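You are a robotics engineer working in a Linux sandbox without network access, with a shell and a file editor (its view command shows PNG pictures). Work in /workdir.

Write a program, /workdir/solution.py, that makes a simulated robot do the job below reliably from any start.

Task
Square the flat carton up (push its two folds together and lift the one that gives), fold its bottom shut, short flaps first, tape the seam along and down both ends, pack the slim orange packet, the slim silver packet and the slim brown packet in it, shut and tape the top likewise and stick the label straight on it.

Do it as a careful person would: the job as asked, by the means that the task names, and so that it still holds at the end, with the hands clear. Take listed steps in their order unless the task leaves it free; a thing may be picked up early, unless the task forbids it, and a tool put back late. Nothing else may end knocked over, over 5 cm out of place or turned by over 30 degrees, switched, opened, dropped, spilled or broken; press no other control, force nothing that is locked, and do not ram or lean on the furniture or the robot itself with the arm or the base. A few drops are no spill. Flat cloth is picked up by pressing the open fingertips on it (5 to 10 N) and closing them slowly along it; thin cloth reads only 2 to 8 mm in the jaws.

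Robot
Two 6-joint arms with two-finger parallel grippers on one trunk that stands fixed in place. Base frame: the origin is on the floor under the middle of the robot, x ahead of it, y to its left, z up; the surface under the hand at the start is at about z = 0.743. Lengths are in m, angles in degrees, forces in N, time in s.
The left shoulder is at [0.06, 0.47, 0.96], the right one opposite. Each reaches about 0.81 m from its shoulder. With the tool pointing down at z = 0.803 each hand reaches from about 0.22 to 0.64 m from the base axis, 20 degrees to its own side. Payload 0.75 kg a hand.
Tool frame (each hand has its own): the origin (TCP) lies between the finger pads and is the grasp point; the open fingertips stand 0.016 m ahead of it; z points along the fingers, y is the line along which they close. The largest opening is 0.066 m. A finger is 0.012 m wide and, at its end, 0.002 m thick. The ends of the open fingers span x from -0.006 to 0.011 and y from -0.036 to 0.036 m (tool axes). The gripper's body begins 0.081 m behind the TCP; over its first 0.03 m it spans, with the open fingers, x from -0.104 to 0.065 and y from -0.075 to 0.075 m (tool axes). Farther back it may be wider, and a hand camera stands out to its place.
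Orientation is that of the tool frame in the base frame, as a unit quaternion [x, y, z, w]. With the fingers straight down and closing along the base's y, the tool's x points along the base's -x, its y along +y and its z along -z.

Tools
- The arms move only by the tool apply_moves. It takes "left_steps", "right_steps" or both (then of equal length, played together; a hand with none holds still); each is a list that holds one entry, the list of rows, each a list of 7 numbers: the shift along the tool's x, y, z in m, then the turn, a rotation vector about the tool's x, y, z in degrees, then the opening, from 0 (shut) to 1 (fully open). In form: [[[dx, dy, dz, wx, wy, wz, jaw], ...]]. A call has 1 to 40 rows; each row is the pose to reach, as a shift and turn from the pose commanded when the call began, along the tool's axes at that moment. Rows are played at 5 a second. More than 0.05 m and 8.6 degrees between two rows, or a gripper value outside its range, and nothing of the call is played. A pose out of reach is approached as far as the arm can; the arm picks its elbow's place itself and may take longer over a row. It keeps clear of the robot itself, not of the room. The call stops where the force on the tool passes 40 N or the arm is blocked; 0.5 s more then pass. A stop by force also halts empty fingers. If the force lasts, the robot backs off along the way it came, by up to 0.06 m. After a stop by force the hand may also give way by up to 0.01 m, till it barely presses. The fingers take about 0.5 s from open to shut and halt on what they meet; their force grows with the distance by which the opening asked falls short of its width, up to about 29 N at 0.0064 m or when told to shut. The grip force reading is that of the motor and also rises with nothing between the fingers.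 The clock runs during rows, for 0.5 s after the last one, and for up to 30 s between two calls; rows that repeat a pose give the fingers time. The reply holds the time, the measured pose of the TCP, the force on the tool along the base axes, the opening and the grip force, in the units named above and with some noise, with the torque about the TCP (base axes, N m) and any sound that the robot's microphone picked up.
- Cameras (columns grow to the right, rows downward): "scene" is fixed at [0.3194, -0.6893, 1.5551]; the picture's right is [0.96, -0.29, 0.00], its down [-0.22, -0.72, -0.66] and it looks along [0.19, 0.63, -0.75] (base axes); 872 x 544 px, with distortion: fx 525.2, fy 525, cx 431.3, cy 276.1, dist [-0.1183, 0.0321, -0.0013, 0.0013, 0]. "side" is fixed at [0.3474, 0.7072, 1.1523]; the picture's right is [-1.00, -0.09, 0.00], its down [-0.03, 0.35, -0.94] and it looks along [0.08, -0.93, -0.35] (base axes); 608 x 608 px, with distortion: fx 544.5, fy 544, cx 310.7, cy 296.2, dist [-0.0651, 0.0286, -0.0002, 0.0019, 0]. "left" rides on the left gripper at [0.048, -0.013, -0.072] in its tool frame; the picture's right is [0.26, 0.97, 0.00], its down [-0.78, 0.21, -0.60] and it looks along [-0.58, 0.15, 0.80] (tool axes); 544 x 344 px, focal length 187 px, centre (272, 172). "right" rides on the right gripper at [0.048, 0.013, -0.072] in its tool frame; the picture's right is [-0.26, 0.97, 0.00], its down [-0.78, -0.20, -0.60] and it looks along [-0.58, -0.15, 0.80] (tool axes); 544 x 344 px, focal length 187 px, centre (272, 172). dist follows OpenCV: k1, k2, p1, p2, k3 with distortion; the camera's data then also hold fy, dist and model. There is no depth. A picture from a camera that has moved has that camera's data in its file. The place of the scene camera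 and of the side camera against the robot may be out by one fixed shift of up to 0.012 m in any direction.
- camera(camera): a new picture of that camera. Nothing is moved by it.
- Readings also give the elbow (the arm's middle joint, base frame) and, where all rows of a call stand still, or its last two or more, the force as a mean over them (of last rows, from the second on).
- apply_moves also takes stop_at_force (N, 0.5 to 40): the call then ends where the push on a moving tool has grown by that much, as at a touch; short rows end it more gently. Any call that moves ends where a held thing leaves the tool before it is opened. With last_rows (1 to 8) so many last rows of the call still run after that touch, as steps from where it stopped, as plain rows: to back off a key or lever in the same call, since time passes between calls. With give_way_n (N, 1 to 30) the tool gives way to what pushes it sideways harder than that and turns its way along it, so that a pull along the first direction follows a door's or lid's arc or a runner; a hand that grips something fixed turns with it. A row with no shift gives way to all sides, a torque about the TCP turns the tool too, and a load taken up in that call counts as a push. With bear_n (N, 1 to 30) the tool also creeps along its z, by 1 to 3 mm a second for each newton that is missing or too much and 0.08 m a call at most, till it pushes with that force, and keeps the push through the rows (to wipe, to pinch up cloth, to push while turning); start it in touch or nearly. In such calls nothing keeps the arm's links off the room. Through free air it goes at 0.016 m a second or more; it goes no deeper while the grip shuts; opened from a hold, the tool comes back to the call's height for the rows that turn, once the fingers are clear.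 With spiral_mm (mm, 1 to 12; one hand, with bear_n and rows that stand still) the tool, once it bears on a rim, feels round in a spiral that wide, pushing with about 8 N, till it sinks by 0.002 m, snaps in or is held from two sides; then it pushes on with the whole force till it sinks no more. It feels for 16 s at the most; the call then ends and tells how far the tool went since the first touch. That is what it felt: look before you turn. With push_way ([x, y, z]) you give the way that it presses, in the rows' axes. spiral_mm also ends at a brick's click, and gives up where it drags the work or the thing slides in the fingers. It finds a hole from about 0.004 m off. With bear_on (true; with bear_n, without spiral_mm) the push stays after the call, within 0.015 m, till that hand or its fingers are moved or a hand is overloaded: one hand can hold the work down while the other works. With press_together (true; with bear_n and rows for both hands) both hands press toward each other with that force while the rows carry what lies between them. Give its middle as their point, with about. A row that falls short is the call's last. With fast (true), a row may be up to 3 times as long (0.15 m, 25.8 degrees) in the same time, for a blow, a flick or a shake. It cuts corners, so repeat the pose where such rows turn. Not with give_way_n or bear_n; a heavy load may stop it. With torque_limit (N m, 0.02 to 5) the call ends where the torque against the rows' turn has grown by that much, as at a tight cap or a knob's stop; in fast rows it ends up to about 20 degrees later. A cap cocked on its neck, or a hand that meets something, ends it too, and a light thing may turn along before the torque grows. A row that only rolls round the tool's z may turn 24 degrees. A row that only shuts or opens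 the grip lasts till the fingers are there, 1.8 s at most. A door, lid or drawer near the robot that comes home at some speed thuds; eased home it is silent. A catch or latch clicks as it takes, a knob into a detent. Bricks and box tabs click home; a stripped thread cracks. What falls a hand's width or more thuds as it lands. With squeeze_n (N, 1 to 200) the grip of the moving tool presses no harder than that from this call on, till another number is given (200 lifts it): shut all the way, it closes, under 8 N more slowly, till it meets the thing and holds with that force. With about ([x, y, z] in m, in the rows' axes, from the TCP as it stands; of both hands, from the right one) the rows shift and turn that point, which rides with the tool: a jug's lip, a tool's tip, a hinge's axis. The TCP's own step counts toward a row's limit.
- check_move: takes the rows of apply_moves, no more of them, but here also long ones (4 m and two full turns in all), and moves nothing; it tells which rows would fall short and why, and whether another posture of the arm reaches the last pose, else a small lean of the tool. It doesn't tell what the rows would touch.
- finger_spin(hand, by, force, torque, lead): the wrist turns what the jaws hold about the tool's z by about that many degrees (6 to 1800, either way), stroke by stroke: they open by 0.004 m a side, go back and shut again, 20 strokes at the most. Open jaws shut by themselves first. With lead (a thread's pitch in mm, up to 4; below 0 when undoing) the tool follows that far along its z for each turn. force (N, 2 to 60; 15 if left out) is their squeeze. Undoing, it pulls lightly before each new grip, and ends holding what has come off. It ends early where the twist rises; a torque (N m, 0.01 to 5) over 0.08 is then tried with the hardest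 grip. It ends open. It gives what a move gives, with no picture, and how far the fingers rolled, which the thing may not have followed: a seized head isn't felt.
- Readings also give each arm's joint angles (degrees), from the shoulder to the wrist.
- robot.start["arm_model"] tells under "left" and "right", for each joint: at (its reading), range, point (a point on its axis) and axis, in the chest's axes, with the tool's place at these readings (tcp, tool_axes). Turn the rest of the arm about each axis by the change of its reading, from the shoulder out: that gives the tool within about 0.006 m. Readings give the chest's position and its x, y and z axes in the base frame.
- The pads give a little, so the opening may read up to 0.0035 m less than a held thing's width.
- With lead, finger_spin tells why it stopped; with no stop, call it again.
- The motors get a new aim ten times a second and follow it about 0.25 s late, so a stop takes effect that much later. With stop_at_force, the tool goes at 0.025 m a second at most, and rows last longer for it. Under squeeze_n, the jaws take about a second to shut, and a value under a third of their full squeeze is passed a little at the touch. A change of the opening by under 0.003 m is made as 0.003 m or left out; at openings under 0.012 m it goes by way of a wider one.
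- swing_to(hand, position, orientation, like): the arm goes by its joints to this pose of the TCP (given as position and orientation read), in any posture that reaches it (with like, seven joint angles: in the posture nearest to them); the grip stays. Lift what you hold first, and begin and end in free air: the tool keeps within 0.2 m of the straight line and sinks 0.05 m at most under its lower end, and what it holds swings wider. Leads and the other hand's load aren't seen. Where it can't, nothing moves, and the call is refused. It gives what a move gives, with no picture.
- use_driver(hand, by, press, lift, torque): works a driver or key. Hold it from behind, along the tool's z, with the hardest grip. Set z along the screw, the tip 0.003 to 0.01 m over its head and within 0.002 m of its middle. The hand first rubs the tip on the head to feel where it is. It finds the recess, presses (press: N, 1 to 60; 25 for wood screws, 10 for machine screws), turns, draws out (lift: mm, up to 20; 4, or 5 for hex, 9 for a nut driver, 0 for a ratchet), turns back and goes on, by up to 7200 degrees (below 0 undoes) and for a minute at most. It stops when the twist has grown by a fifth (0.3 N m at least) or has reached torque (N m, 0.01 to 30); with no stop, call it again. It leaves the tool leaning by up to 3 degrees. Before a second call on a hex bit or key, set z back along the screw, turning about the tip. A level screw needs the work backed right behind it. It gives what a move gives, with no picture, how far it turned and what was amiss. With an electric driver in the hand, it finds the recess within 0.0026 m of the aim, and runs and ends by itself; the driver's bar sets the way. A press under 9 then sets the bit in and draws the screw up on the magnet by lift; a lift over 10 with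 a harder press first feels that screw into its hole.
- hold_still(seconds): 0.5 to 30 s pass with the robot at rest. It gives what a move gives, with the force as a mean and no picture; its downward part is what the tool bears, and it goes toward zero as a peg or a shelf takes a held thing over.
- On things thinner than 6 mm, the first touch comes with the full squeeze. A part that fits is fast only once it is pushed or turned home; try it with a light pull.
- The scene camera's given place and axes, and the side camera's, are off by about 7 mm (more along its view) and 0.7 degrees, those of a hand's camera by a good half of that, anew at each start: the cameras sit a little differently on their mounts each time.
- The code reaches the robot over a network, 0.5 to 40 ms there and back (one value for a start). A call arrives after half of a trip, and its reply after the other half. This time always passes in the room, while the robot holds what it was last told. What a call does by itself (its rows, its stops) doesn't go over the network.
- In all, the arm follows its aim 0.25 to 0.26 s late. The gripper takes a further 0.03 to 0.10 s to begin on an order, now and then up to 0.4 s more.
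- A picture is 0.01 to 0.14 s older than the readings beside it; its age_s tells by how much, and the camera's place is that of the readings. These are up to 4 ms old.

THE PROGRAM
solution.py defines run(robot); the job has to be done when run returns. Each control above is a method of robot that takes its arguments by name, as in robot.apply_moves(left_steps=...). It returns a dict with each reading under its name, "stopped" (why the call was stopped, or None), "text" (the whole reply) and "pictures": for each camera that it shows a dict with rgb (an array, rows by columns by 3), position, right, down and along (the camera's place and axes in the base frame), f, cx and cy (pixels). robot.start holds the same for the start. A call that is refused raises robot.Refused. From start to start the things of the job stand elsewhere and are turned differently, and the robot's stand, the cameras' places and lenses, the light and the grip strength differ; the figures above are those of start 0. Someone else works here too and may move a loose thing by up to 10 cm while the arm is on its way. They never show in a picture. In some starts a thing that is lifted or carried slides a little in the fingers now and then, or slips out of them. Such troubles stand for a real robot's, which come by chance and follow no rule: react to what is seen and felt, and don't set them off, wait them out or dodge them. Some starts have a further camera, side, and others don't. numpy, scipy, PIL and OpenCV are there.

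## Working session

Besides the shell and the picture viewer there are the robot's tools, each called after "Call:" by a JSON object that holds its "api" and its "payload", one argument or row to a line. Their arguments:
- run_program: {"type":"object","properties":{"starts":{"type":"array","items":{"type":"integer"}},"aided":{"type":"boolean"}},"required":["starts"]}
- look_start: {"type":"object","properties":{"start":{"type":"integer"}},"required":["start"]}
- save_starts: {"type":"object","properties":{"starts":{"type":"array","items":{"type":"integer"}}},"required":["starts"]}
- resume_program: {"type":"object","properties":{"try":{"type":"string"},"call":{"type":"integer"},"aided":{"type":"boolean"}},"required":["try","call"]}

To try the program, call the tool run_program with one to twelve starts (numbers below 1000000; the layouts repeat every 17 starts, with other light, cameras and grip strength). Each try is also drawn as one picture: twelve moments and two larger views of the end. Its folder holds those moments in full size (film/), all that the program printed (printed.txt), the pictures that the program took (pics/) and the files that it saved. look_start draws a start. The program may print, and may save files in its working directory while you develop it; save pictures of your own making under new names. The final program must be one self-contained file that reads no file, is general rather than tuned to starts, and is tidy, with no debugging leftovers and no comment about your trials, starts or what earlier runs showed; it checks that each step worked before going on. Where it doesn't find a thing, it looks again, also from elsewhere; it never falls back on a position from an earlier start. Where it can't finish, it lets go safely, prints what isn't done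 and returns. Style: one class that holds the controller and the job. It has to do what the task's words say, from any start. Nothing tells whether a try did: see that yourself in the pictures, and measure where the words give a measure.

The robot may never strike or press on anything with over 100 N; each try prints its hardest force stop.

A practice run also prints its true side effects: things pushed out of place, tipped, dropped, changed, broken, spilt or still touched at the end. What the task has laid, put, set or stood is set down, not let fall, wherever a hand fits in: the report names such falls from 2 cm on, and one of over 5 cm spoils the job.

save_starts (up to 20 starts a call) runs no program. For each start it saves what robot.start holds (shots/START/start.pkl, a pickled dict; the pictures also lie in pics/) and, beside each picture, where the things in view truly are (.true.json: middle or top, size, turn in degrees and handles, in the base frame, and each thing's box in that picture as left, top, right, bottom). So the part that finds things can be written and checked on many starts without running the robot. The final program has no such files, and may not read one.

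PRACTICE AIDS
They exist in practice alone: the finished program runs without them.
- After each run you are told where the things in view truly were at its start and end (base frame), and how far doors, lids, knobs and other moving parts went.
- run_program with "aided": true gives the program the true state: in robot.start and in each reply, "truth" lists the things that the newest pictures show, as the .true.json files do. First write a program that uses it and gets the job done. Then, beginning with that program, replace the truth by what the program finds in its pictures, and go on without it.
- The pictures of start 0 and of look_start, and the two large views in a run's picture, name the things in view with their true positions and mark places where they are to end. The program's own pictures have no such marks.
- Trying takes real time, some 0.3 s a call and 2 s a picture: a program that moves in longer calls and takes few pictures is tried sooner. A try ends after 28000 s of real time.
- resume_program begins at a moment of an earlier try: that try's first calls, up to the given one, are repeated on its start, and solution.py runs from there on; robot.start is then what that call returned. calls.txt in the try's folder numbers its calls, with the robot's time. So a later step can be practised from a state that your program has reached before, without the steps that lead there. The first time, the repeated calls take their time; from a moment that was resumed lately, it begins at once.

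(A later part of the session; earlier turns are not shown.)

```bash
cd /workdir/dev; wc -l sol.py; sed -n 1,420p sol.py
```

```text
1308 sol.py
"""Set up a flat carton, tape its bottom, pack it, tape its top and label it.

Lengths are in m, angles in degrees, forces in N; poses are 4 x 4 matrices in the base frame.
"""
import copy
import itertools

import cv2
import numpy as np
from scipy.optimize import least_squares
from scipy.spatial.transform import Rotation

HANDS = ("left", "right")
SIDE = {"left": 1, "right": -1}
X, Y, Z = np.eye(3)

# The arms: link lengths, joint limits, and how their soft joints yield.
UPPER_ARM, FOREARM, HAND_LENGTH, ELBOW_CROOK = 0.3059, 0.300, 0.1998, 11.23
JOINT_MIN = np.array([-174, -103, 24, -174, 4, -174])
JOINT_MAX = np.array([174, 69.5, 177, 174, 125, 174])
JOINT_SPARE = np.array([3, 3, 8, 20, 11, 10])
JOINT_SENSE = {"left": np.array([-1, 1, 1, -1, 1, -1]), "right": np.ones(6)}
SHOULDER = {hand: np.array([0.06, 0.47 * SIDE[hand], 0.96]) for hand in HANDS}
FRICTION_LAG = np.array([0.2, 0.68, 0.47, 0.24, 0.18, 0.35])
YIELD_PER_NM = np.array([0.68, 0.28, 0.38, 0.72, 0.15, 4.5])
SAG_PER_LEVER = np.array([[0, 0, 0, 0], [3.3, 1.7, 1.0, 0.2], [0, 1.7, 0.7, 0],
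                          [0, 0, 2.5, 1.3], [0, 0, 1.6, 0.6], [0, 0, 0, -0.8]])
FINGERTIP = np.array([0.003, 0, 0.016])
OPENING = 0.066
HAND_BODY = np.array([*itertools.product((-0.03, 0.03), (-0.075, -0.03, 0.03, 0.075), (-0.081, -0.11)),
                      *itertools.product((-0.11, -0.07, 0.066), (-0.021, 0.021), (-0.09, -0.125)),
                      *itertools.product((-0.035, 0.035), (-0.035, 0.035), (-0.16, -0.23)),
                      *((0, side * y, z) for side in (-1, 1) for y, z in ((0.055, -0.02), (0.073, -0.05)))])

# The carton, from its middle: outer half length and width, flap hinge, shut face, end of the open flaps.
HALF_LENGTH, HALF_WIDTH, HINGE, TAPED, RIM = 0.123, 0.088, 0.051, 0.053, 0.136
BOARD_TINT = np.array([0.23, 0.33])
ON_THE_LEVEL = (30, 30, 0, 0, 0, 10)
LEANS = (10, 15, 5, 20, 0, -10, -20, 25, 30, 35, 40, 45)
FLAP_GRIPS = tuple(itertools.product((15, 0, 30, -15, -30), (0, 180), (0, -0.05)))
SIDE_GRIPS = tuple(itertools.product((20, 30, 40), (0, 25, -25)))
TWISTS = (-4, 0, 4, -8, 8, -12, 12)
PACKET_GRIPS = tuple(itertools.product((0, 180), (20, 24, 28)))
NEARBY = np.arange(-0.13, 0.131, 0.01)


# ---------------------------------------------------------------- geometry

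def sin(angle):
    return np.sin(np.radians(angle))


def cos(angle):
    return np.cos(np.radians(angle))


def unit(vectors):
    vectors = np.asarray(vectors, float)
    return vectors / (np.linalg.norm(vectors, axis=-1, keepdims=True) + 1e-12)


def pose(position=(0, 0, 0), axes=np.eye(3)):
    result = np.eye(4)
    result[:3, :3], result[:3, 3] = axes[:3, :3], position
    return result


def shift(x=0.0, y=0.0, z=0.0):
    return pose((x, y, z))


def turn(axis, angle=1.0):
    return pose(axes=cv2.Rodrigues(np.radians(angle) * np.asarray(axis, float))[0])


def nudge(six):
    """A small displacement given as a shift in mm and a rotation vector in degrees."""
    return pose(six[:3] / 1000, turn(six[3:]))


def inverse(frame):
    return pose(-frame[:3, :3].T @ frame[:3, 3], frame[:3, :3].T)


def at(frame, points):
    return np.asarray(points, float) @ frame[:3, :3].T + frame[:3, 3]


def aim(z_way, x_way):
    """The orientation with its z along z_way and its x as near to x_way as can be."""
    z_way = unit(z_way)
    y_way = unit(np.cross(z_way, x_way))
    return pose(axes=np.stack([np.cross(y_way, z_way), y_way, z_way], axis=1))


def heading(frame):
    return np.degrees(np.arctan2(frame[1, 0], frame[0, 0]))


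def rotation_vector(frame):
    return Rotation.from_matrix(frame[:3, :3]).as_rotvec(degrees=True)


def gap(first, second):
    """Distance and angle between two poses."""
    step = inverse(first) @ second
    return np.linalg.norm(step[:3, 3]), np.linalg.norm(rotation_vector(step))


def blend(first, second, share):
    axes = first @ turn(rotation_vector(inverse(first) @ second), share)
    return pose(first[:3, 3] * (1 - share) + second[:3, 3] * share, axes)


def block(xs, ys, zs):
    return np.array(list(itertools.product(xs, ys, zs)), float)


def tip_at(frame, point, axes, finger=0):
    """The tool pose that puts the fingertips (or one open finger, +1 or -1) at a frame's point."""
    return frame @ pose(point, axes) @ pose(-FINGERTIP - finger * OPENING / 2 * Y)


# ---------------------------------------------------------------- kinematics

def arm_chain(hand, joints):
    """Tool pose, and a point and the axis of each joint."""
    q = joints * JOINT_SENSE[hand]
    waist = turn(Z, q[0])
    elbow = SHOULDER[hand] + UPPER_ARM * (waist @ turn(Y, q[1] + ELBOW_CROOK))[:3, 2]
    forearm = waist @ turn(Y, q[1] + q[2]) @ turn(Z, q[3])
    wrist = elbow + FOREARM * forearm[:3, 2]
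    tool = pose(wrist, forearm @ turn(Y, q[4]) @ turn(Z, q[5])) @ shift(z=HAND_LENGTH)
    points = np.array([SHOULDER[hand]] * 2 + [elbow] + [wrist] * 3)
    axes = np.array([Z, waist[:3, 1], waist[:3, 1], forearm[:3, 2], forearm[:3, 1], tool[:3, 2]])
    return tool, points, axes * JOINT_SENSE[hand][:, None]


def tool_pose(hand, joints):
    return arm_chain(hand, joints)[0]


def arm_joints(hand, tool):
    """Joint angles for a tool pose, limits aside; None beyond the arm's length."""
    wrist = tool[:3, 3] - HAND_LENGTH * tool[:3, 2] - SHOULDER[hand]
    span = np.linalg.norm(wrist)
    if not 0.05 < span < UPPER_ARM + FOREARM - 0.002:
        return None
    inner = np.degrees(np.arccos((UPPER_ARM**2 + FOREARM**2 - span**2) / (2 * UPPER_ARM * FOREARM)))
    rise = np.degrees(np.arccos((UPPER_ARM**2 + span**2 - FOREARM**2) / (2 * UPPER_ARM * span)))
    waist = np.degrees(np.arctan2(wrist[1], wrist[0]))
    shoulder = np.degrees(np.arccos(wrist[2] / span)) - rise - ELBOW_CROOK
    elbow = 180 - inner + ELBOW_CROOK
    rest = inverse(turn(Z, waist) @ turn(Y, shoulder + elbow)) @ tool
    hand_angles = np.degrees([np.arctan2(rest[1, 2], rest[0, 2]), np.arccos(np.clip(rest[2, 2], -1, 1)),
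                              np.arctan2(rest[2, 1], -rest[2, 0])])
    return np.array([waist, shoulder, elbow, *hand_angles]) * JOINT_SENSE[hand]


def arm_balls(hand, joints, opening):
    """Balls (x, y, z, radius) that enclose an arm."""
    tool, points, _ = arm_chain(hand, joints)
    rods = [(points[0] - 0.12 * Z, 0.09, points[0], 0.07), (points[0], 0.07, points[2], 0.08),
            (points[2], 0.06, points[3], 0.05), (points[3], 0.06, at(tool, -0.11 * Z), 0.05),
            (at(tool, (0, -0.06, -0.095)), 0.035, at(tool, (0, 0.06, -0.095)), 0.035),
            (at(tool, (-0.085, 0, -0.115)), 0.045, at(tool, (0.05, 0, -0.105)), 0.03)]
    rods += [(at(tool, FINGERTIP + side * opening / 2 * Y), 0.012,
              at(tool, (0, side * (opening / 2 + 0.025), -0.06)), 0.038) for side in (-1, 1)]
    return np.vstack([np.linspace([*a, r_a], [*b, r_b], 10) for a, r_a, b, r_b in rods])


# ---------------------------------------------------------------- pictures

def project(view, eye, points):
    """Pixel places of points; those behind the camera land far outside the picture."""
    local = at(inverse(eye), points)
    depth = np.maximum(local[..., 2], 1e-3)
    x, y = local[..., 0] / depth, local[..., 1] / depth
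    k1, k2, p1, p2, k3 = view["dist"]
    r2 = np.minimum(x * x + y * y, 2.0)
    gain = 1 + r2 * (k1 + r2 * (k2 + r2 * k3))
    bent = [x * gain + 2 * p1 * x * y + p2 * (r2 + 2 * x * x), y * gain + 2 * p2 * x * y + p1 * (r2 + 2 * y * y)]
    return np.stack(bent, axis=-1) * view["focus"] + view["centre"] + 1e5 * (local[..., 2:] < 1e-3)


def sample(image, pixels):
    """Bilinear values at a two-dimensional array of pixel places; 0 outside."""
    return cv2.remap(image, np.clip(pixels - 0.5, -9, 9999).astype(np.float32), None, cv2.INTER_LINEAR)


def outline(corners, eye, spacing=0.008):
    """Points along the silhouette of a convex body seen from eye, with their edges' and outward ways."""
    rays = corners - eye
    toward = np.clip(eye, corners.min(axis=0), corners.max(axis=0)) - eye + 1e-6
    flat = rays @ aim(toward, (0.3, 0.5, 0.8))[:3, :3]
    ring = corners[cv2.convexHull((flat[:, :2] / flat[:, 2:]).astype(np.float32), returnPoints=False)[:, 0]]
    points, along = [], []
    for start, end in zip(ring, np.roll(ring, 1, axis=0)):
        count = max(1, int(np.linalg.norm(end - start) / spacing))
        points += [start + (end - start) * (k + 0.5) / count for k in range(count)]
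        along += [unit(end - start)] * count
    points, along = np.array(points), np.array(along)
    out = unit(np.cross(along, points - eye))
    return points, along, out * np.sign(np.sum(out * (points - corners.mean(axis=0)), axis=1))[:, None]


def colour_map(view, colour):
    """+1 where a picture shows that colour, -1 where it shows another, 0 where the robot hides it."""
    if colour not in view:
        red, yellow, light = view["tint"][..., 0], view["tint"][..., 1], view["rgb"][..., 0]
        foil, grey = (red > 0.33 + yellow / 4) & (yellow > 0.35 * red), np.maximum(red, yellow) < 0.2
        tests = {
            "board": lambda: (yellow > 0.22) & (red > 0.12) & (red < np.minimum(yellow + 0.03, 0.35 + yellow / 4)),
            "tape": lambda: (yellow > 0.56) & (red > 0.3) & (red < 0.58),
            "red": lambda: (red > 0.5) & (yellow < 0.3 * red),
            "orange": lambda: foil & ((yellow > 0.8) | (light > 170)),
            "brown": lambda: foil & (yellow < 0.8) & (light < 170),
            "silver": lambda: grey & ~view["robot"],
            "white": lambda: grey & (light > 125),
        }
        view[colour] = np.where(tests[colour](), 1, np.where(view["robot"], 0, -1)).astype(np.float32)
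    return view[colour]


def likeness(view, colour, inside, outside, beyond):
    """How much, up to 1, pixel places look like the two sides of a thing's edge and the ground beyond."""
    member = sample(colour_map(view, colour), inside)
    if colour in ("board", "tape", "red"):
        return member - np.maximum(sample(colour_map(view, colour), outside), 0)
    shades = [sample(view["shade"], places) for places in (inside, outside, beyond)]
    edge, ground = np.abs(np.diff(shades, axis=0)).max(axis=3)
    return member * np.clip((edge - ground) / 0.3, 0, 1) * (np.min(shades, axis=(0, 3)) > 2)


def edge_matches(view, eye, shape, frame, reach):
    """Pair silhouette points of a shape with the colour edges found within reach of them.

    Gives the points in the shape's frame, the edges' pixels, and their outward normals.
    """
    found = []
    for corners, colour in shape:
        points, along, out = outline(corners, at(inverse(frame), eye[:3, 3]))
        pixels, ahead, beside = (project(view, eye, at(frame, points + 0.001 * way)) for way in (0, along, out))
        normals = unit((ahead - pixels)[:, ::-1] * (1, -1))
        scale = np.sum((beside - pixels) * normals, axis=1) * 1000
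        normals *= np.sign(scale)[:, None]
        limit = np.clip(reach * np.abs(scale), 2.5, 50)[:, None]
        steps = np.arange(-np.ceil(limit.max()) - 4, np.ceil(limit.max()) + 4.1, 0.5)
        probes = pixels[:, None] + steps[:, None] * normals[:, None]
        member, rgb = sample(colour_map(view, colour), probes), sample(view["rgb"], probes)
        contrast = np.linalg.norm(rgb[:, 6:-10] - rgb[:, 10:-6], axis=2)
        border = (member[:, 4:-12] > 0) & (member[:, 13:-3] < -0.5) & (member[:, 16:] < -0.5)
        steps = steps[8:-8]
        score = contrast * border * (np.abs(steps) < limit) * (1 - 0.4 * np.abs(steps) / limit)
        best = np.clip(score.argmax(axis=1), 1, len(steps) - 2)
        rows = np.arange(len(best))
        before, peak, after = (contrast[rows, best + k] for k in (-1, 0, 1))
        offset = steps[best] + 0.25 * np.clip((after - before) / np.maximum(2 * peak - before - after, 1e-3), -1, 1)
        good = score[rows, best] > 8
        found.append((points[good], (pixels + offset[:, None] * normals)[good], normals[good]))
    return [np.vstack(column) for column in zip(*found)]


def misfit(view, eye, frame, matches):
    points, pixels, normals = matches
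    return np.sum((project(view, eye, at(frame, points)) - pixels) * normals, axis=1)


# ---------------------------------------------------------------- shapes: lists of (convex body, colour)

# The flat carton's frame lies under the middle of its lowest long wall, x toward the fold that gives.
FLAT_SHEET = [(block((-0.118, 0.288), (-RIM, RIM), (0.01,)), "board")]
FLAT_FLAPS = [(np.array([(x, side * y, z) for x, z in ends for y in (0.06, rim)]), "board") for side in (-1, 1)
              for ends, rim in ((((-0.117, 0.0065), (0.04, 0.0114)), 0.1333),
                                (((0.06, 0.0125), (0.287, 0.0125)), 0.1363))]


def lying_tube(skew):
    """The carton on its side, its end walls at this angle to the table."""
    lean, height = 0.173 * cos(skew), 0.003 + 0.173 * sin(skew)
    ends = np.array([-HALF_LENGTH, HALF_LENGTH])
    return [(np.vstack([block(ends, (-RIM, RIM), (0,)), block(ends + lean, (-RIM, RIM), (height,))]), "board")]


def standing_box(below, flaps_up):
    """The carton on end, with all four upper flaps standing, only the two long ones, or none."""
    ends = (-HALF_LENGTH, HALF_LENGTH)
    shape = [(block(ends, (-HALF_WIDTH, HALF_WIDTH), (-below, RIM if flaps_up == 4 else HINGE)), "board")]
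    if flaps_up == 2:
        shape += [(block(ends, (side * HALF_WIDTH,), (HINGE, RIM)), "board") for side in (-1, 1)]
    return shape


def disc(x, y, radius, zs):
    return np.array([(x + radius * cos(angle), y + radius * sin(angle), z) for angle in range(0, 360, 10) for z in zs])


# The tape gun's frame lies where the fingers take its handle, x toward its nose, z up while it lies on the table.
GUN = [(block((-0.094, 0.035), (-0.0095, 0.0095), (-0.009, 0.021)), "red"),
       (disc(0.094, 0.027, 0.054, (-0.018, 0.03)), "tape"), (disc(0.094, 0.027, 0.038, (0.031,)), "red")]
GUN_HEIGHT, GUN_SAG = 0.023, 50
ROLLER = np.array([0.1995, -0.0325, 0.006])

# A packet's frame lies under its middle, the label's in its middle with the free end toward -x.
PACKET = block((-0.067, 0.067), (-0.026, 0.026), (0.004, 0.019))
LABEL = [(block((-0.057, 0.057), (-0.038, 0.038), (0,)), "white")]
LABEL_HEIGHT = 0.075


class CartonPacker:
    """The controller for the two soft arms and the cameras, and the job that they do."""

    def __init__(self, robot):
        self.robot = robot
        self.reading = robot.start
        self.fixed_cameras = [name for name in robot.start["pictures"] if name not in HANDS]
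        self.zero_error = {hand: np.zeros(6) for hand in HANDS}
        self.mount_error = {name: np.zeros(6) for name in (*HANDS, *self.fixed_cameras)}
        self.cast = {name: np.array([-0.03, 0.01]) for name in self.mount_error}
        self.jaw = {hand: 1.0 for hand in HANDS}
        self.ordered, self.target, self.trend, self.trim, self.push, self.pushing = {}, {}, {}, {}, {}, {}
        self.take_over()
        self.obstacles = {"stand": (shift(z=0.415), np.array([0.18, 0.65, 0.415]))}
        self.room = None        # while a step is rehearsed: the least room that each arm has had
        self.tries = 0          # how often the present step has failed
        self.way_back = {}      # for a hand that has lifted something: the poses by which it is set down again
        self.table = None       # height of the table
        self.flat = None        # frame of the carton while it lies
        self.skew = 2.0         # angle of its walls while it lies
        self.box = None         # frame of the carton's middle once it stands, x along the seam
        self.flaps_up = 4       # how many of its upper flaps stand
        self.spot = None        # where both hands can work on the box
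        self.clearing = None    # where there is room to turn it over
        self.gun = None         # where the tape gun lies
        self.hold = None        # the right tool in the gun's frame, while it holds the gun
        self.packet = None      # where the packet lies that is to go in next
        self.label = None       # where the label lies on its feeder

    # ------------------------------------------------------------ moving

    def call(self, control, **arguments):
        reply = self.reading if self.room else getattr(self.robot, control)(**arguments)
        if "left_position" in reply:
            self.reading = reply
        return reply

    def joints(self, hand):
        return np.delete(self.reading[hand + "_joint angles"], 2)

    def width(self, hand):
        return self.reading[hand + "_gripper_width"]

    def tool(self, hand):
        """Where a tool truly is."""
        return self.goal(hand) if self.room else tool_pose(hand, self.joints(hand) + self.zero_error[hand])

    def tip(self, hand, finger=0):
        return at(self.tool(hand), FINGERTIP + finger * OPENING / 2 * Y)

    def goal(self, hand):
        return tool_pose(hand, self.target[hand])

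    def take_over(self):
        """Go on from where the arms stand, as at the start and after a stop."""
        for hand in HANDS:
            self.ordered[hand] = pose(self.reading[hand + "_position"],
                                      Rotation.from_quat(self.reading[hand + "_orientation"]).as_matrix())
            self.target[hand] = self.joints(hand) + self.zero_error[hand]
            self.trend[hand], self.trim[hand] = np.zeros(6), np.zeros(6)
            self.push[hand], self.pushing[hand] = np.zeros(3), np.zeros(3)

    def anchor(self):
        """Tell the robot the hands' poses outright, so that the rows count from poses that are known."""
        for hand in HANDS:
            tool = self.order(hand, self.target[hand])
            self.call("swing_to", hand=hand, position=tool[:3, 3].tolist(), like=self.reading[hand + "_joint angles"],
                      orientation=Rotation.from_matrix(tool[:3, :3]).as_quat().tolist())
            self.ordered[hand] = tool

    def room_at(self, hand, joints):
        """How far an arm is from its limits and from obstacles: ample from 1 on, none under 0."""
        read, body = joints - self.zero_error[hand], at(tool_pose(hand, joints), HAND_BODY)
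        return min(*(np.minimum(read - JOINT_MIN, JOINT_MAX - read) / JOINT_SPARE),
                   *((np.abs(at(inverse(frame), body)) - half).max(axis=1).min() / 0.015
                     for frame, half in self.obstacles.values()))

    def solve(self, hand, tool):
        joints = arm_joints(hand, tool)
        if self.room and joints is None:
            self.room[hand] = -99
            return self.target[hand]
        self.require(joints is not None and self.room_at(hand, joints) > -0.3, f"the {hand} hand can't get there")
        return joints

    def require(self, condition, trouble):
        if not (condition or self.room):
            raise RuntimeError(trouble)

    def rehearse(self, step, options, *arguments):
        """Go through a step in thought with each option; gives the best for each hand, and the room they leave."""
        rooms = {hand: [] for hand in HANDS}
        for option in options:
            twin = copy.copy(self)
            vars(twin).update({name: copy.copy(value) for name, value in vars(self).items() if name != "robot"})
            twin.room = dict.fromkeys(HANDS, 1.0)
            step.__func__(twin, *arguments, dict.fromkeys(HANDS, option))
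            for hand in HANDS:
                rooms[hand].append(round(twin.room[hand], 1))
            if all(max(room) >= 1 for room in rooms.values()):
                break
        return {hand: options[np.argmax(rooms[hand])] for hand in HANDS}, min(map(max, rooms.values()))

    def perform(self, step, options, *arguments):
        choice, room = self.rehearse(step, options, *arguments)
        self.require(room > -0.25, "the work is out of reach")
        step(*arguments, choice)

    def order(self, hand, joints):
        """The pose to command so that an arm comes to these joints despite sag, friction and its push."""
        self.trend[hand] = np.clip(self.trend[hand] + (joints - self.target[hand]) / 0.15, -1, 1)
```

```bash
cd /workdir/dev; sed -n 420,860p sol.py
```

```text
        self.trend[hand] = np.clip(self.trend[hand] + (joints - self.target[hand]) / 0.15, -1, 1)
        self.target[hand] = joints
        missing = self.push[hand] - self.pushing[hand]
        self.pushing[hand] = self.pushing[hand] + unit(missing) * min(2.5, np.linalg.norm(missing))
        tool, points, axes = arm_chain(hand, joints)
        levers = [points[2] - points[1], points[3] - points[2], 0.2 * tool[:3, 2], -0.1 * tool[:3, 0]]
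        sag = np.sum(SAG_PER_LEVER * (axes @ np.cross(levers, -Z).T), axis=1)
        give = YIELD_PER_NM * (np.cross(axes, tool[:3, 3] - points) @ self.pushing[hand])
        lead = FRICTION_LAG * self.trend[hand] + self.trim[hand] + give - sag
        return tool_pose(hand, np.clip(joints - self.zero_error[hand] + lead, JOINT_MIN, JOINT_MAX))

    def play(self, paths, **options):
        """Run equally long lists of joint angles, one row for each."""
        if self.room:
            for hand, path in paths.items():
                stride = np.abs(np.diff([self.target[hand], *path], axis=0)).max()
                self.room[hand] = min(self.room[hand], (45 - stride) / 25, *(self.room_at(hand, q) for q in path))
                self.target[hand] = path[-1]
            return
        rows = [{hand: self.ordered[hand] for hand in paths}]
        for joints in zip(*paths.values()):
            last, new = rows[-1], {hand: self.order(hand, q) for hand, q in zip(paths, joints)}
            parts = int(np.max([np.divide(gap(last[hand], new[hand]), (0.048, 8.4)) for hand in paths])) + 1
            rows += [{hand: blend(last[hand], new[hand], (k + 1) / parts) for hand in paths} for k in range(parts)]
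        for first in range(1, len(rows), 40):
            batch, steps = rows[first:first + 40], {}
            for hand in paths:
                relative = [inverse(self.ordered[hand]) @ row[hand] for row in batch]
                steps[hand + "_steps"] = [[np.r_[step[:3, 3], rotation_vector(step), self.jaw[hand]].tolist()
                                           for step in relative]]
            reply = self.call("apply_moves", **steps, **options)
            if reply["stopped"] or "out of reach" in reply["text"]:
                self.take_over()
                raise RuntimeError(reply["stopped"] or "a pose was out of reach")
            self.ordered.update(batch[-1])

    def move(self, speed=0.1, about=np.zeros(3), **tools):
        """Take the hands together along straight lines through a pose, or equally many poses, each."""
        ways = {hand: [self.goal(hand), *np.reshape(poses, (-1, 4, 4))] @ pose(about) for hand, poses in tools.items()}
        paths = {hand: [] for hand in tools}
        for k in range(1, len(next(iter(ways.values())))):
            rows = int(np.max([np.divide(gap(way[k - 1], way[k]), (0.2 * speed, 6)) for way in ways.values()])) + 1
            for hand, way in ways.items():
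                paths[hand] += [self.solve(hand, blend(way[k - 1], way[k], (row + 1) / rows) @ pose(-about))
                                for row in range(rows)]
        self.play(paths)

    def travel(self, speed=0.2, **tools):
        """Move through free air: the tool point goes straight while the wrist joints turn evenly."""
        ends = {hand: self.solve(hand, tool) for hand, tool in tools.items()}
        rows = 1 + int(max(max(gap(self.goal(hand), tools[hand])[0] / (0.2 * speed),
                               np.abs(ends[hand] - self.target[hand]).max() / 6.5) for hand in tools))
        paths = {}
        for hand in tools:
            self.trim[hand] = np.zeros(6)
            paths[hand] = np.linspace(self.target[hand], ends[hand], rows + 1)[1:]
            places = np.linspace(self.goal(hand)[:3, 3], tools[hand][:3, 3], rows + 1)[1:]
            for joints, place in zip(paths[hand], places):
                for _ in range(4):
                    tool, points, axes = arm_chain(hand, joints)
                    slope = np.cross(axes[:3], tool[:3, 3] - points[:3])
                    joints[:3] += np.degrees(np.linalg.solve(slope @ slope.T + 1e-3 * np.eye(3),
                                                             slope @ (place - tool[:3, 3])))
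        self.play(paths)

    def press(self, **forces):
        """Let the hands push with these forces where they stand."""
        self.push.update(forces)
        rows = 1 + int(max(np.linalg.norm(force - self.pushing[hand]) for hand, force in forces.items()) / 2.5)
        self.play({hand: [self.target[hand]] * rows for hand in forces})

    def settle(self, *hands):
        """Trim away what the readings show to be left between free hands and their goals."""
        for _ in range(3):
            off = [hand for hand in hands if gap(self.tool(hand), self.goal(hand))[0] > 0.0012]
            for hand in off:
                error = self.target[hand] - self.joints(hand) - self.zero_error[hand]
                self.trim[hand] = self.trim[hand] + np.clip(np.where(np.abs(error) > 0.06, 0.8 * error, 0), -1, 1)
                self.trend[hand] = np.where(np.abs(error) > 0.1, np.sign(error), self.trend[hand])
            if off:
                self.play({hand: [self.target[hand]] for hand in off})

    def grip(self, hand, opening, squeeze=200):
        self.jaw[hand] = opening / OPENING
        self.play({hand: [self.target[hand]] * 2}, squeeze_n=squeeze)

    def wait(self, seconds):
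        self.call("hold_still", seconds=seconds)

    def rise(self, height, hands=HANDS):
        """Stop pushing and take the hands up to a height over the table, drawing them in if need be."""
        tools = {}
        for hand in hands:
            self.push[hand] = np.zeros(3)
            raised = shift(z=max(0.0, self.table + height - self.goal(hand)[2, 3])) @ self.goal(hand)
            inward = unit((SHOULDER[hand] - raised[:3, 3]) * (1, 1, 0))
            options = [pose(inward * draw) @ raised for draw in (0, 0.03, 0.06, 0.1)]
            options += [pose(option[:3, 3], aim(-Z - 0.4 * inward, inward)) for option in options]
            joints = [arm_joints(hand, tool) for tool in options]
            tools[hand] = options[np.argmax([-99 if q is None else min(self.room_at(hand, q), 0.5) for q in joints])]
        self.travel(speed=0.15, **tools)

    def stand_by(self, point, height, hands=HANDS):
        """Put the open hands to both sides of a point, at a height over the table, looking at it."""
        tools = {}
        for hand in hands:
            self.jaw[hand] = 1.0
            place = np.array([0.36, np.clip(point[1], -0.12, 0.1) + 0.26 * SIDE[hand], self.table + height])
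            tools[hand] = pose(place, aim(point - place, -Z) @ turn(Y, 10))
        self.travel(**tools)

    def set_down(self, hand):
        """Put what a hand has lifted back where it was taken from."""
        aloft, grasp = self.way_back[hand]
        self.travel(**{hand: shift(z=0.03) @ aloft})
        self.travel(speed=0.08, **{hand: grasp})
        self.press(**{hand: 0 * Z})
        self.grip(hand, min(self.width(hand) + 0.03, OPENING))
        del self.way_back[hand]
        self.move(**{hand: shift(z=0.15) @ grasp})

    def recover(self):
        """After a mishap: let go, draw back, and put back what the hands carry."""
        laden = [hand for hand in self.way_back if self.jaw[hand] == 0 and self.width(hand) > 0.012]
        if "right" not in laden:
            self.grip("right", max(self.width("right"), 0.015))
        self.rise(0.27)
        self.anchor()
        for hand in laden:
            self.set_down(hand)

    # ------------------------------------------------------------ seeing

    def look(self, *names):
        return [self.digest(name, self.call("camera", camera=name)["pictures"][name]) for name in names]

    def look_from(self, hand, place, point):
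        """Take a hand to a place, in the posture that suits it best, for a picture of a point."""
        def ease(tool):
            joints = arm_joints(hand, tool)
            return -99 if joints is None else (min(self.room_at(hand, joints), 1)
                                               - np.abs(joints - self.target[hand]).max() / 400)

        self.jaw[hand] = 1.0
        self.travel(**{hand: max((pose(place, aim(point - place, (1, 2, 0)) @ turn(Z, roll) @ turn(Y, 5))
                                  for roll in range(0, 360, 20)), key=ease)})
        self.wait(0.5)
        return self.look(hand)

    def eye(self, view):
        """The true pose of the camera that took a picture."""
        name, stated = view["name"], view["stated"]
        if name in HANDS:
            stated = tool_pose(name, view["joints"] + self.zero_error[name]) @ view["on_tool"]
        return stated @ nudge(self.mount_error[name])

    def digest(self, name, picture):
        """Turn a picture into a view: lens, place, smoothed colours, tints, and where the robot is in it."""
        rgb = cv2.GaussianBlur(picture["rgb"].astype(np.float32), (0, 0), 0.7)
        axes = Rotation.from_matrix(np.stack([picture[key] for key in ("right", "down", "along")], axis=1))
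        view = {"name": name, "rgb": rgb, "stated": pose(picture["position"], axes.as_matrix()),
                "focus": np.array([picture["f"], picture.get("fy", picture["f"])]),
                "centre": np.array([picture["cx"], picture["cy"]]),
                "dist": np.array(picture.get("dist", np.zeros(5)), float),
                "tint": -np.diff(np.log(rgb + 8), axis=2) - self.cast[name]}
        if name in HANDS:
            view["joints"] = self.joints(name)
            view["on_tool"] = inverse(tool_pose(name, view["joints"])) @ view["stated"]
        rows, columns = rgb.shape[:2]
        grid = (np.mgrid[2:columns:4, 2:rows:4].T - view["centre"]) / view["focus"]
        straight = cv2.undistortPoints(grid.reshape(-1, 1, 2), np.eye(3), view["dist"]).reshape(grid.shape)
        rays = unit(np.dstack([straight, np.ones(grid.shape[:2])]))
        balls = np.vstack([arm_balls(hand, self.joints(hand) + self.zero_error[hand], self.width(hand))
                           for hand in HANDS])
        centres = at(inverse(self.eye(view)), balls[:, :3])
        covered = (rays @ centres.T > np.sqrt(np.abs(np.sum(centres**2, axis=1) - balls[:, 3]**2))).any(axis=2)
        grey = (np.abs(view["tint"]).max(axis=2) < 0.2) & (rgb[..., 1] < 115)
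        view["robot"] = grey & (cv2.resize(covered.astype(np.uint8), (columns, rows)) > 0)
        view["shade"] = np.log(rgb + 8) * ~(view["robot"] & (rgb[..., 1] < 70))[..., None]
        return view

    def search(self, shape, frame, views, xs, ys, yaws, margin=0.012):
        """Try a shape at level shifts and turns from a frame; give the best place and its score, up to 1."""
        shifts = block(xs, ys, (0,))
        best = (-1.0, frame)
        for yaw in yaws:
            turned = pose(frame[:3, 3], turn(Z, yaw) @ frame)
            scores = []
            for view, (corners, colour) in itertools.product(views, shape):
                eye = self.eye(view)
                points, _, out = outline(corners, at(inverse(turned), eye[:3, 3]), 0.006 + margin)
                scores.append(likeness(view, colour, *(
                    project(view, eye, shifts[:, None] + at(turned, points + way * margin * out)) for way in (-1, 1, 3))))
            scores = np.hstack(scores).mean(axis=1)
            if scores.max() > best[0]:
                best = (scores.max(), pose(shifts[scores.argmax()]) @ turned)
        return best[1], best[0]

    def pinpoint(self, shape, frame, views, reach, yaws):
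        """Search for a small thing within reach of a frame, and then ever more finely."""
        shifts = np.arange(-reach, reach, 0.006)
        frame, score = self.search(shape, frame, views, shifts, shifts, yaws, 0.005)
        for step, margin in ((0.002, 0.004), (0.001, 0.002)):
            steps = np.arange(-3, 4) * step
            frame, finer = self.search(shape, frame, views, steps, steps, 800 * steps, margin)
            score = max(score, finer)
        return frame, score

    def fit(self, shape, frame, views, spread, reaches=(0.02, 0.01, 0.005)):
        """Refine a shape's pose on its edges; spread is its doubt in mm and degrees along its own axes.

        Gives the pose and the number of edge points that agree with it.
        """
        eyes, change, spread = [self.eye(view) for view in views], np.zeros(6), np.array(spread, float)
        for reach in reaches:
            matches = [edge_matches(view, eye, shape, frame @ nudge(change * spread), reach)
                       for view, eye in zip(views, eyes)]

            def residuals(trial):
                moved = frame @ nudge(trial * spread)
                return np.hstack([misfit(view, eye, moved, match) for view, eye, match in zip(views, eyes, matches)]
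                                 + [trial / 2] * 16)

            change = least_squares(residuals, change, loss="cauchy", f_scale=200 * reach, max_nfev=15).x
        return frame @ nudge(change * spread), int(np.sum(np.abs(residuals(change)[:-96]) < 2))

    def adjust(self, flat, views):
        """Fit the errors of the arms and cameras, and the flat carton's pose, to pictures of that carton."""
        moved = np.zeros(6)
        unknowns = [(moved, (30, 30, 30, 0, 0, 10))]
        unknowns += [(self.zero_error[hand], (1.5, 1, 1, 4, 3, 4)) for hand in HANDS]
        unknowns += [(error, (4, 4, 6, 0.4, 0.4, 0.4) if name in HANDS else (9, 9, 12, 0.7, 0.7, 0.7))
                     for name, error in self.mount_error.items()]
        ends = np.cumsum([len(spread) for _, spread in unknowns])

        def residuals(trial):
            for (values, spread), part in zip(unknowns, np.split(trial, ends[:-1])):
                values[:] = part * spread
            return np.hstack([misfit(view, self.eye(view), flat @ nudge(moved), match)
                              for view, match in zip(views, matches)] + [trial / 4] * 36)

        solution = np.zeros(ends[-1])
        for reach in (0.06, 0.04, 0.02, 0.01, 0.004):
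            matches = [edge_matches(view, self.eye(view), FLAT_FLAPS, flat @ nudge(moved), reach) for view in views]
            solution = least_squares(residuals, solution, loss="cauchy", f_scale=150 * reach, max_nfev=12).x
            left_over = np.abs(residuals(solution)[:-36 * ends[-1]])
        return flat @ nudge(moved), np.mean(left_over < 1)

    # ------------------------------------------------------------ the flat carton

    def survey_poses(self, hand, middle):
        """Ten unlike postures from which a hand's camera sees a point of the table."""
        options = []
        for *offset, roll in itertools.product((-0.17, -0.07, 0.03), (-0.1, 0.04, 0.18, 0.3), (0.17, 0.29),
                                               range(0, 360, 30)):
            offset = np.multiply(offset, (1, SIDE[hand], 1))
            tool = pose(middle + offset, aim(-offset, X) @ turn(Z, roll) @ turn(Y, 10))
            joints = arm_joints(hand, tool)
            if joints is not None and tool[0, 3] > 0.26 and tool[1, 3] * SIDE[hand] > -0.15 \
                    and np.all(np.abs(joints - (30, 10, 100, 0, 65, 0)) < (60, 55, 55, 125, 45, 140)):
                options.append(joints)
        chosen, weights = [self.target[hand]], (2, 2, 2, 1, 2, 0.7)
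        for _ in range(10):
            chosen.append(max(options, key=lambda q: np.linalg.norm((q - chosen) * weights, axis=1).min()))
        route = [chosen.pop(0)]
        while chosen:
            route.append(chosen.pop(np.abs(route[-1] - chosen).max(axis=1).argmin()))
        return [tool_pose(hand, joints) for joints in route[1:]]

    def sight_flat(self):
        """The flat carton's rough frame, from the cameras that are fixed."""
        views = self.look(*self.fixed_cameras)
        flat, score = self.search(FLAT_SHEET, pose((0.43, 0, 0.74), turn(Z, -85)), views[:1],
                                  np.arange(-0.2, 0.2, 0.012), np.arange(-0.35, 0.35, 0.012), range(-50, 51, 5))
        self.require(score > 0.3, "the flat carton isn't in sight")
        return self.fit(FLAT_FLAPS, flat, views[:1], ON_THE_LEVEL)[0], views

    def survey(self):
        """Look at the flat carton from many postures, to learn its place and the robot's own errors."""
        parked = {hand: pose((0.33, 0.38 * SIDE[hand], 1.03), aim(-Z, -X)) for hand in HANDS}
        self.jaw = {hand: 1.0 for hand in HANDS}
        self.travel(**parked)
        self.anchor()
        before, views = self.sight_flat()
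        self.table = before[2, 3]
        for hand in HANDS:
            for tool in self.survey_poses(hand, at(before, 0.085 * X)):
                self.travel(**{hand: tool})
                self.wait(0.5)
                views += self.look(hand)
            self.travel(**{hand: parked[hand]})
        after, more = self.sight_flat()
        self.flat, agreement = self.adjust(before, views + more)
        self.table = self.flat[2, 3]
        x, y = np.clip(at(self.flat, 0.085 * X)[:2], (0.41, -0.17), (0.425, -0.08))
        self.spot, self.clearing = pose((x, -0.08, self.table), turn(Z, -25)), pose((x, y, self.table), turn(Z, -10))
        middle = at(self.flat, block(np.linspace(-0.1, 0.27, 12), np.linspace(-0.11, 0.11, 8), (0.01,)))
        for name in self.cast:
            tints = np.vstack([sample(view["tint"], project(view, self.eye(view), middle[None]))[0]
                               for view in views + more if view["name"] == name])
            self.cast[name] += np.median([BOARD_TINT, *tints[tints.sum(axis=1) > 0.35]], axis=0) - BOARD_TINT
        self.require(gap(before, after)[0] < 0.008 and agreement > 0.7, "the pictures of the carton disagree")

    def find_lying(self, skews):
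        """Find the lying carton again, and which of these angles its walls have; gives how far it moved."""
        if self.room:
            return 0.0
        views, known = self.look(*HANDS, "scene"), self.flat
        tries = [(*self.search(lying_tube(skew), known, views, NEARBY, NEARBY, range(-24, 25, 6)), skew)
                 for skew in skews]
        frame, score, skew = max(tries, key=lambda found: found[1])
        self.require(score > 0.15, "the carton isn't in sight")
        if skew < 10:
            self.flat, self.skew = self.fit(FLAT_FLAPS, frame, views, ON_THE_LEVEL)[0], skew
        else:
            tries = [(*self.fit(lying_tube(near), frame, views, ON_THE_LEVEL), near)
                     for near in range(skew - 9, skew + 10, 3)]
            self.flat, _, self.skew = max(tries, key=lambda found: found[1])
        return gap(known, self.flat)[0]

    def check_lying(self):
        self.rise(0.2)
        self.stand_by(at(self.flat, (0.06, 0, 0.03)), 0.25)
        self.find_lying([2, 20, 35, 50, 65, 80, 95])
        return self.skew

    def fold_tip(self, x, z, lean, back, finger=0):
        """A fingertip in the lying carton's cross-section; the hand leans along x, and back to the robot."""
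        return tip_at(self.flat, (x, -0.025, z), turn(X, back) @ aim((-sin(lean), 0, -cos(lean)), -Y), finger)

    def open_up(self, back):
        """Push the two folds together and lift the one that gives."""
        height, force = ((0.0105, 18), (0.009, 22), (0.0115, 25), (0.01, 27))[self.tries % 4]

        def hands(out, *angles, up=0.0):
            return {"left": [self.fold_tip(-0.121 - out, 0.0015 + up, -30, back["left"])] * len(angles),
                    "right": [self.fold_tip(0.121 + out + 0.17 * cos(angle),
                                            height + up - angle / 10000 + 0.17 * sin(angle),
                                            18 + angle / 5, back["right"], -1) for angle in angles]}

        def squeeze(newtons):
            return {"left": newtons * (self.flat[:3, 0] - 0.15 * Z), "right": -newtons * self.flat[:3, 0]}

        self.jaw = {"left": 0.0, "right": 1.0}
        self.travel(**{hand: tools[0] for hand, tools in hands(0.01, 0, up=0.085).items()})
        self.require(self.find_lying([2]) < 0.012, "the carton was moved")
        self.move(**hands(0.01, 0))
        self.move(**hands(0.005, 0))
        self.settle(*HANDS)
        self.move(**hands(0, 0))
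        self.press(**squeeze(force - 5))
        self.push = squeeze(force)
        self.move(speed=0.02, **hands(0, 3, 6, 9))
        self.push = squeeze(8)
        self.move(speed=0.04, **hands(0, 15, 20, 25, 30))
        wall = self.tip("right", -1) - self.tip("left") - 0.242 * self.flat[:3, 0]
        self.push = squeeze(4)
        if abs(np.linalg.norm(wall) - 0.173) < 0.009 and wall[2] > 0.04:
            self.move(speed=0.06, **hands(0, *range(35, 81, 5)))
            self.wait(3)
            self.push = squeeze(1)
            self.move(speed=0.06, **hands(0, 70, 60, 50, 40, 30))
        self.push = squeeze(0)
        self.move(**{hand: pose(0.03 * Z - 0.015 * SIDE[hand] * self.flat[:3, 0]) @ self.goal(hand) for hand in HANDS})

    def square_up(self, back):
        """Bend the walls well past square and hold them there, so that they spring back to square."""
        slide, along = 0.05, self.flat[:3, 0]

        def left(x, z, lean=30):
            return self.fold_tip(x - 0.122, z, -lean, back["left"])

        def hook(x, angle):
            return self.fold_tip(x + 0.123 + 0.156 * cos(angle), 0.003 + 0.156 * sin(angle), 22, back["right"], -1)

        def top(angle):
            return self.fold_tip(slide + 0.06 + 0.173 * cos(angle), 0.003 + 0.173 * sin(angle), 13, back["right"], 1)

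        start = min(self.skew - 8, 75)
        self.jaw = {"left": 0.0, "right": 1.0}
        self.travel(left=left(-0.02, 0.1), right=shift(z=0.06) @ hook(0.03, start))
        self.require(self.find_lying([self.skew]) < 0.015, "the carton was moved")
        self.move(left=left(-0.008, 0.002), right=hook(0.018, start))
        self.push = {"left": 3 * along, "right": -3 * along}
        shares = np.linspace(0, 1, 8)
        self.move(speed=0.06, left=[left(slide * share, 0.002, 30 + 5 * share) for share in shares],
                  right=[hook(slide * share, start + (84 - start) * share) for share in shares])
        self.move(right=top(84))
        self.press(left=0 * Z, right=-4 * along - 12 * Z)
        self.travel(left=left(slide - 0.03, 0.08, 35))
        self.stand_by(self.flat[:3, 3] + 0.08 * Y, 0.22, ["left"])
        self.move(speed=0.06, right=[top(angle) for angle in range(90, 136, 5)])
        self.wait(9)
        self.push["right"] = -4 * Z
        self.move(speed=0.06, right=[top(angle) for angle in range(130, 84, -5)])
        self.push["right"] = 0 * Z
        self.move(speed=0.06, right=pose(0.05 * along + 0.04 * Z) @ self.goal("right"))

    # ------------------------------------------------------------ moving the box

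    def find_box(self):
        """Find the standing carton again; gives how far it moved."""
        if self.room:
            return 0.0
        views, known = self.look(*HANDS, "scene"), self.box
        shape = standing_box(known[2, 3] - self.table, self.flaps_up)
        frame, score = self.search(shape, known, views, NEARBY, NEARBY, range(-30, 31, 6))
        self.require(score > 0.2, "the box isn't in sight")
        self.box = self.fit(shape, frame, views, ON_THE_LEVEL)[0]
        return gap(known, self.box)[0]

    def view_box(self, hands=HANDS):
        """Step back and find the box."""
        height = self.box[2, 3] - self.table + RIM + 0.05
        self.rise(height, hands)
        self.stand_by(self.box[:3, 3], height, hands)
        self.find_box()

    def ready_box(self):
        """Have the box where both hands can work on it."""
        self.view_box()
        if self.flaps_up and (np.linalg.norm((self.box - self.spot)[:2, 3]) > 0.018 or gap(self.box, self.spot)[1] > 5):
            self.perform(self.place_box, FLAP_GRIPS)
            self.view_box()

    def turn_over(self, grips):
        """Press the box between the open hands, slide it to the clearing and set it down on its taped bottom.

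        A grip is a hand's tilt at first, and its spin on the long wall.
        """
        frames = [self.box] + [self.clearing @ shift(z=height) @ turn(Y, -angle) for height, angle in
                               ((RIM + 0.002, 0), (RIM + 0.06, 0), (RIM + 0.06, 90), (0.15, 180), (TAPED - 0.003, 180))]

        def clamp(stages, out, up=0.0):
            tools = {hand: [] for hand in HANDS}
            for stage, (hand, (first, spin)) in itertools.product(stages, grips.items()):
                leg = min(int(stage), len(frames) - 2)
                frame = shift(z=up) @ blend(frames[leg], frames[leg + 1], stage - leg)
                tilt = np.interp(stage, range(len(frames)), (first, 15, 0, 0, 0, -32))
                axes = turn(Y, spin) @ aim((0, -SIDE[hand] * cos(tilt), -sin(tilt)), Z)
                tools[hand].append(tip_at(frame, SIDE[hand] * (HALF_WIDTH + out) * Y, axes))
```

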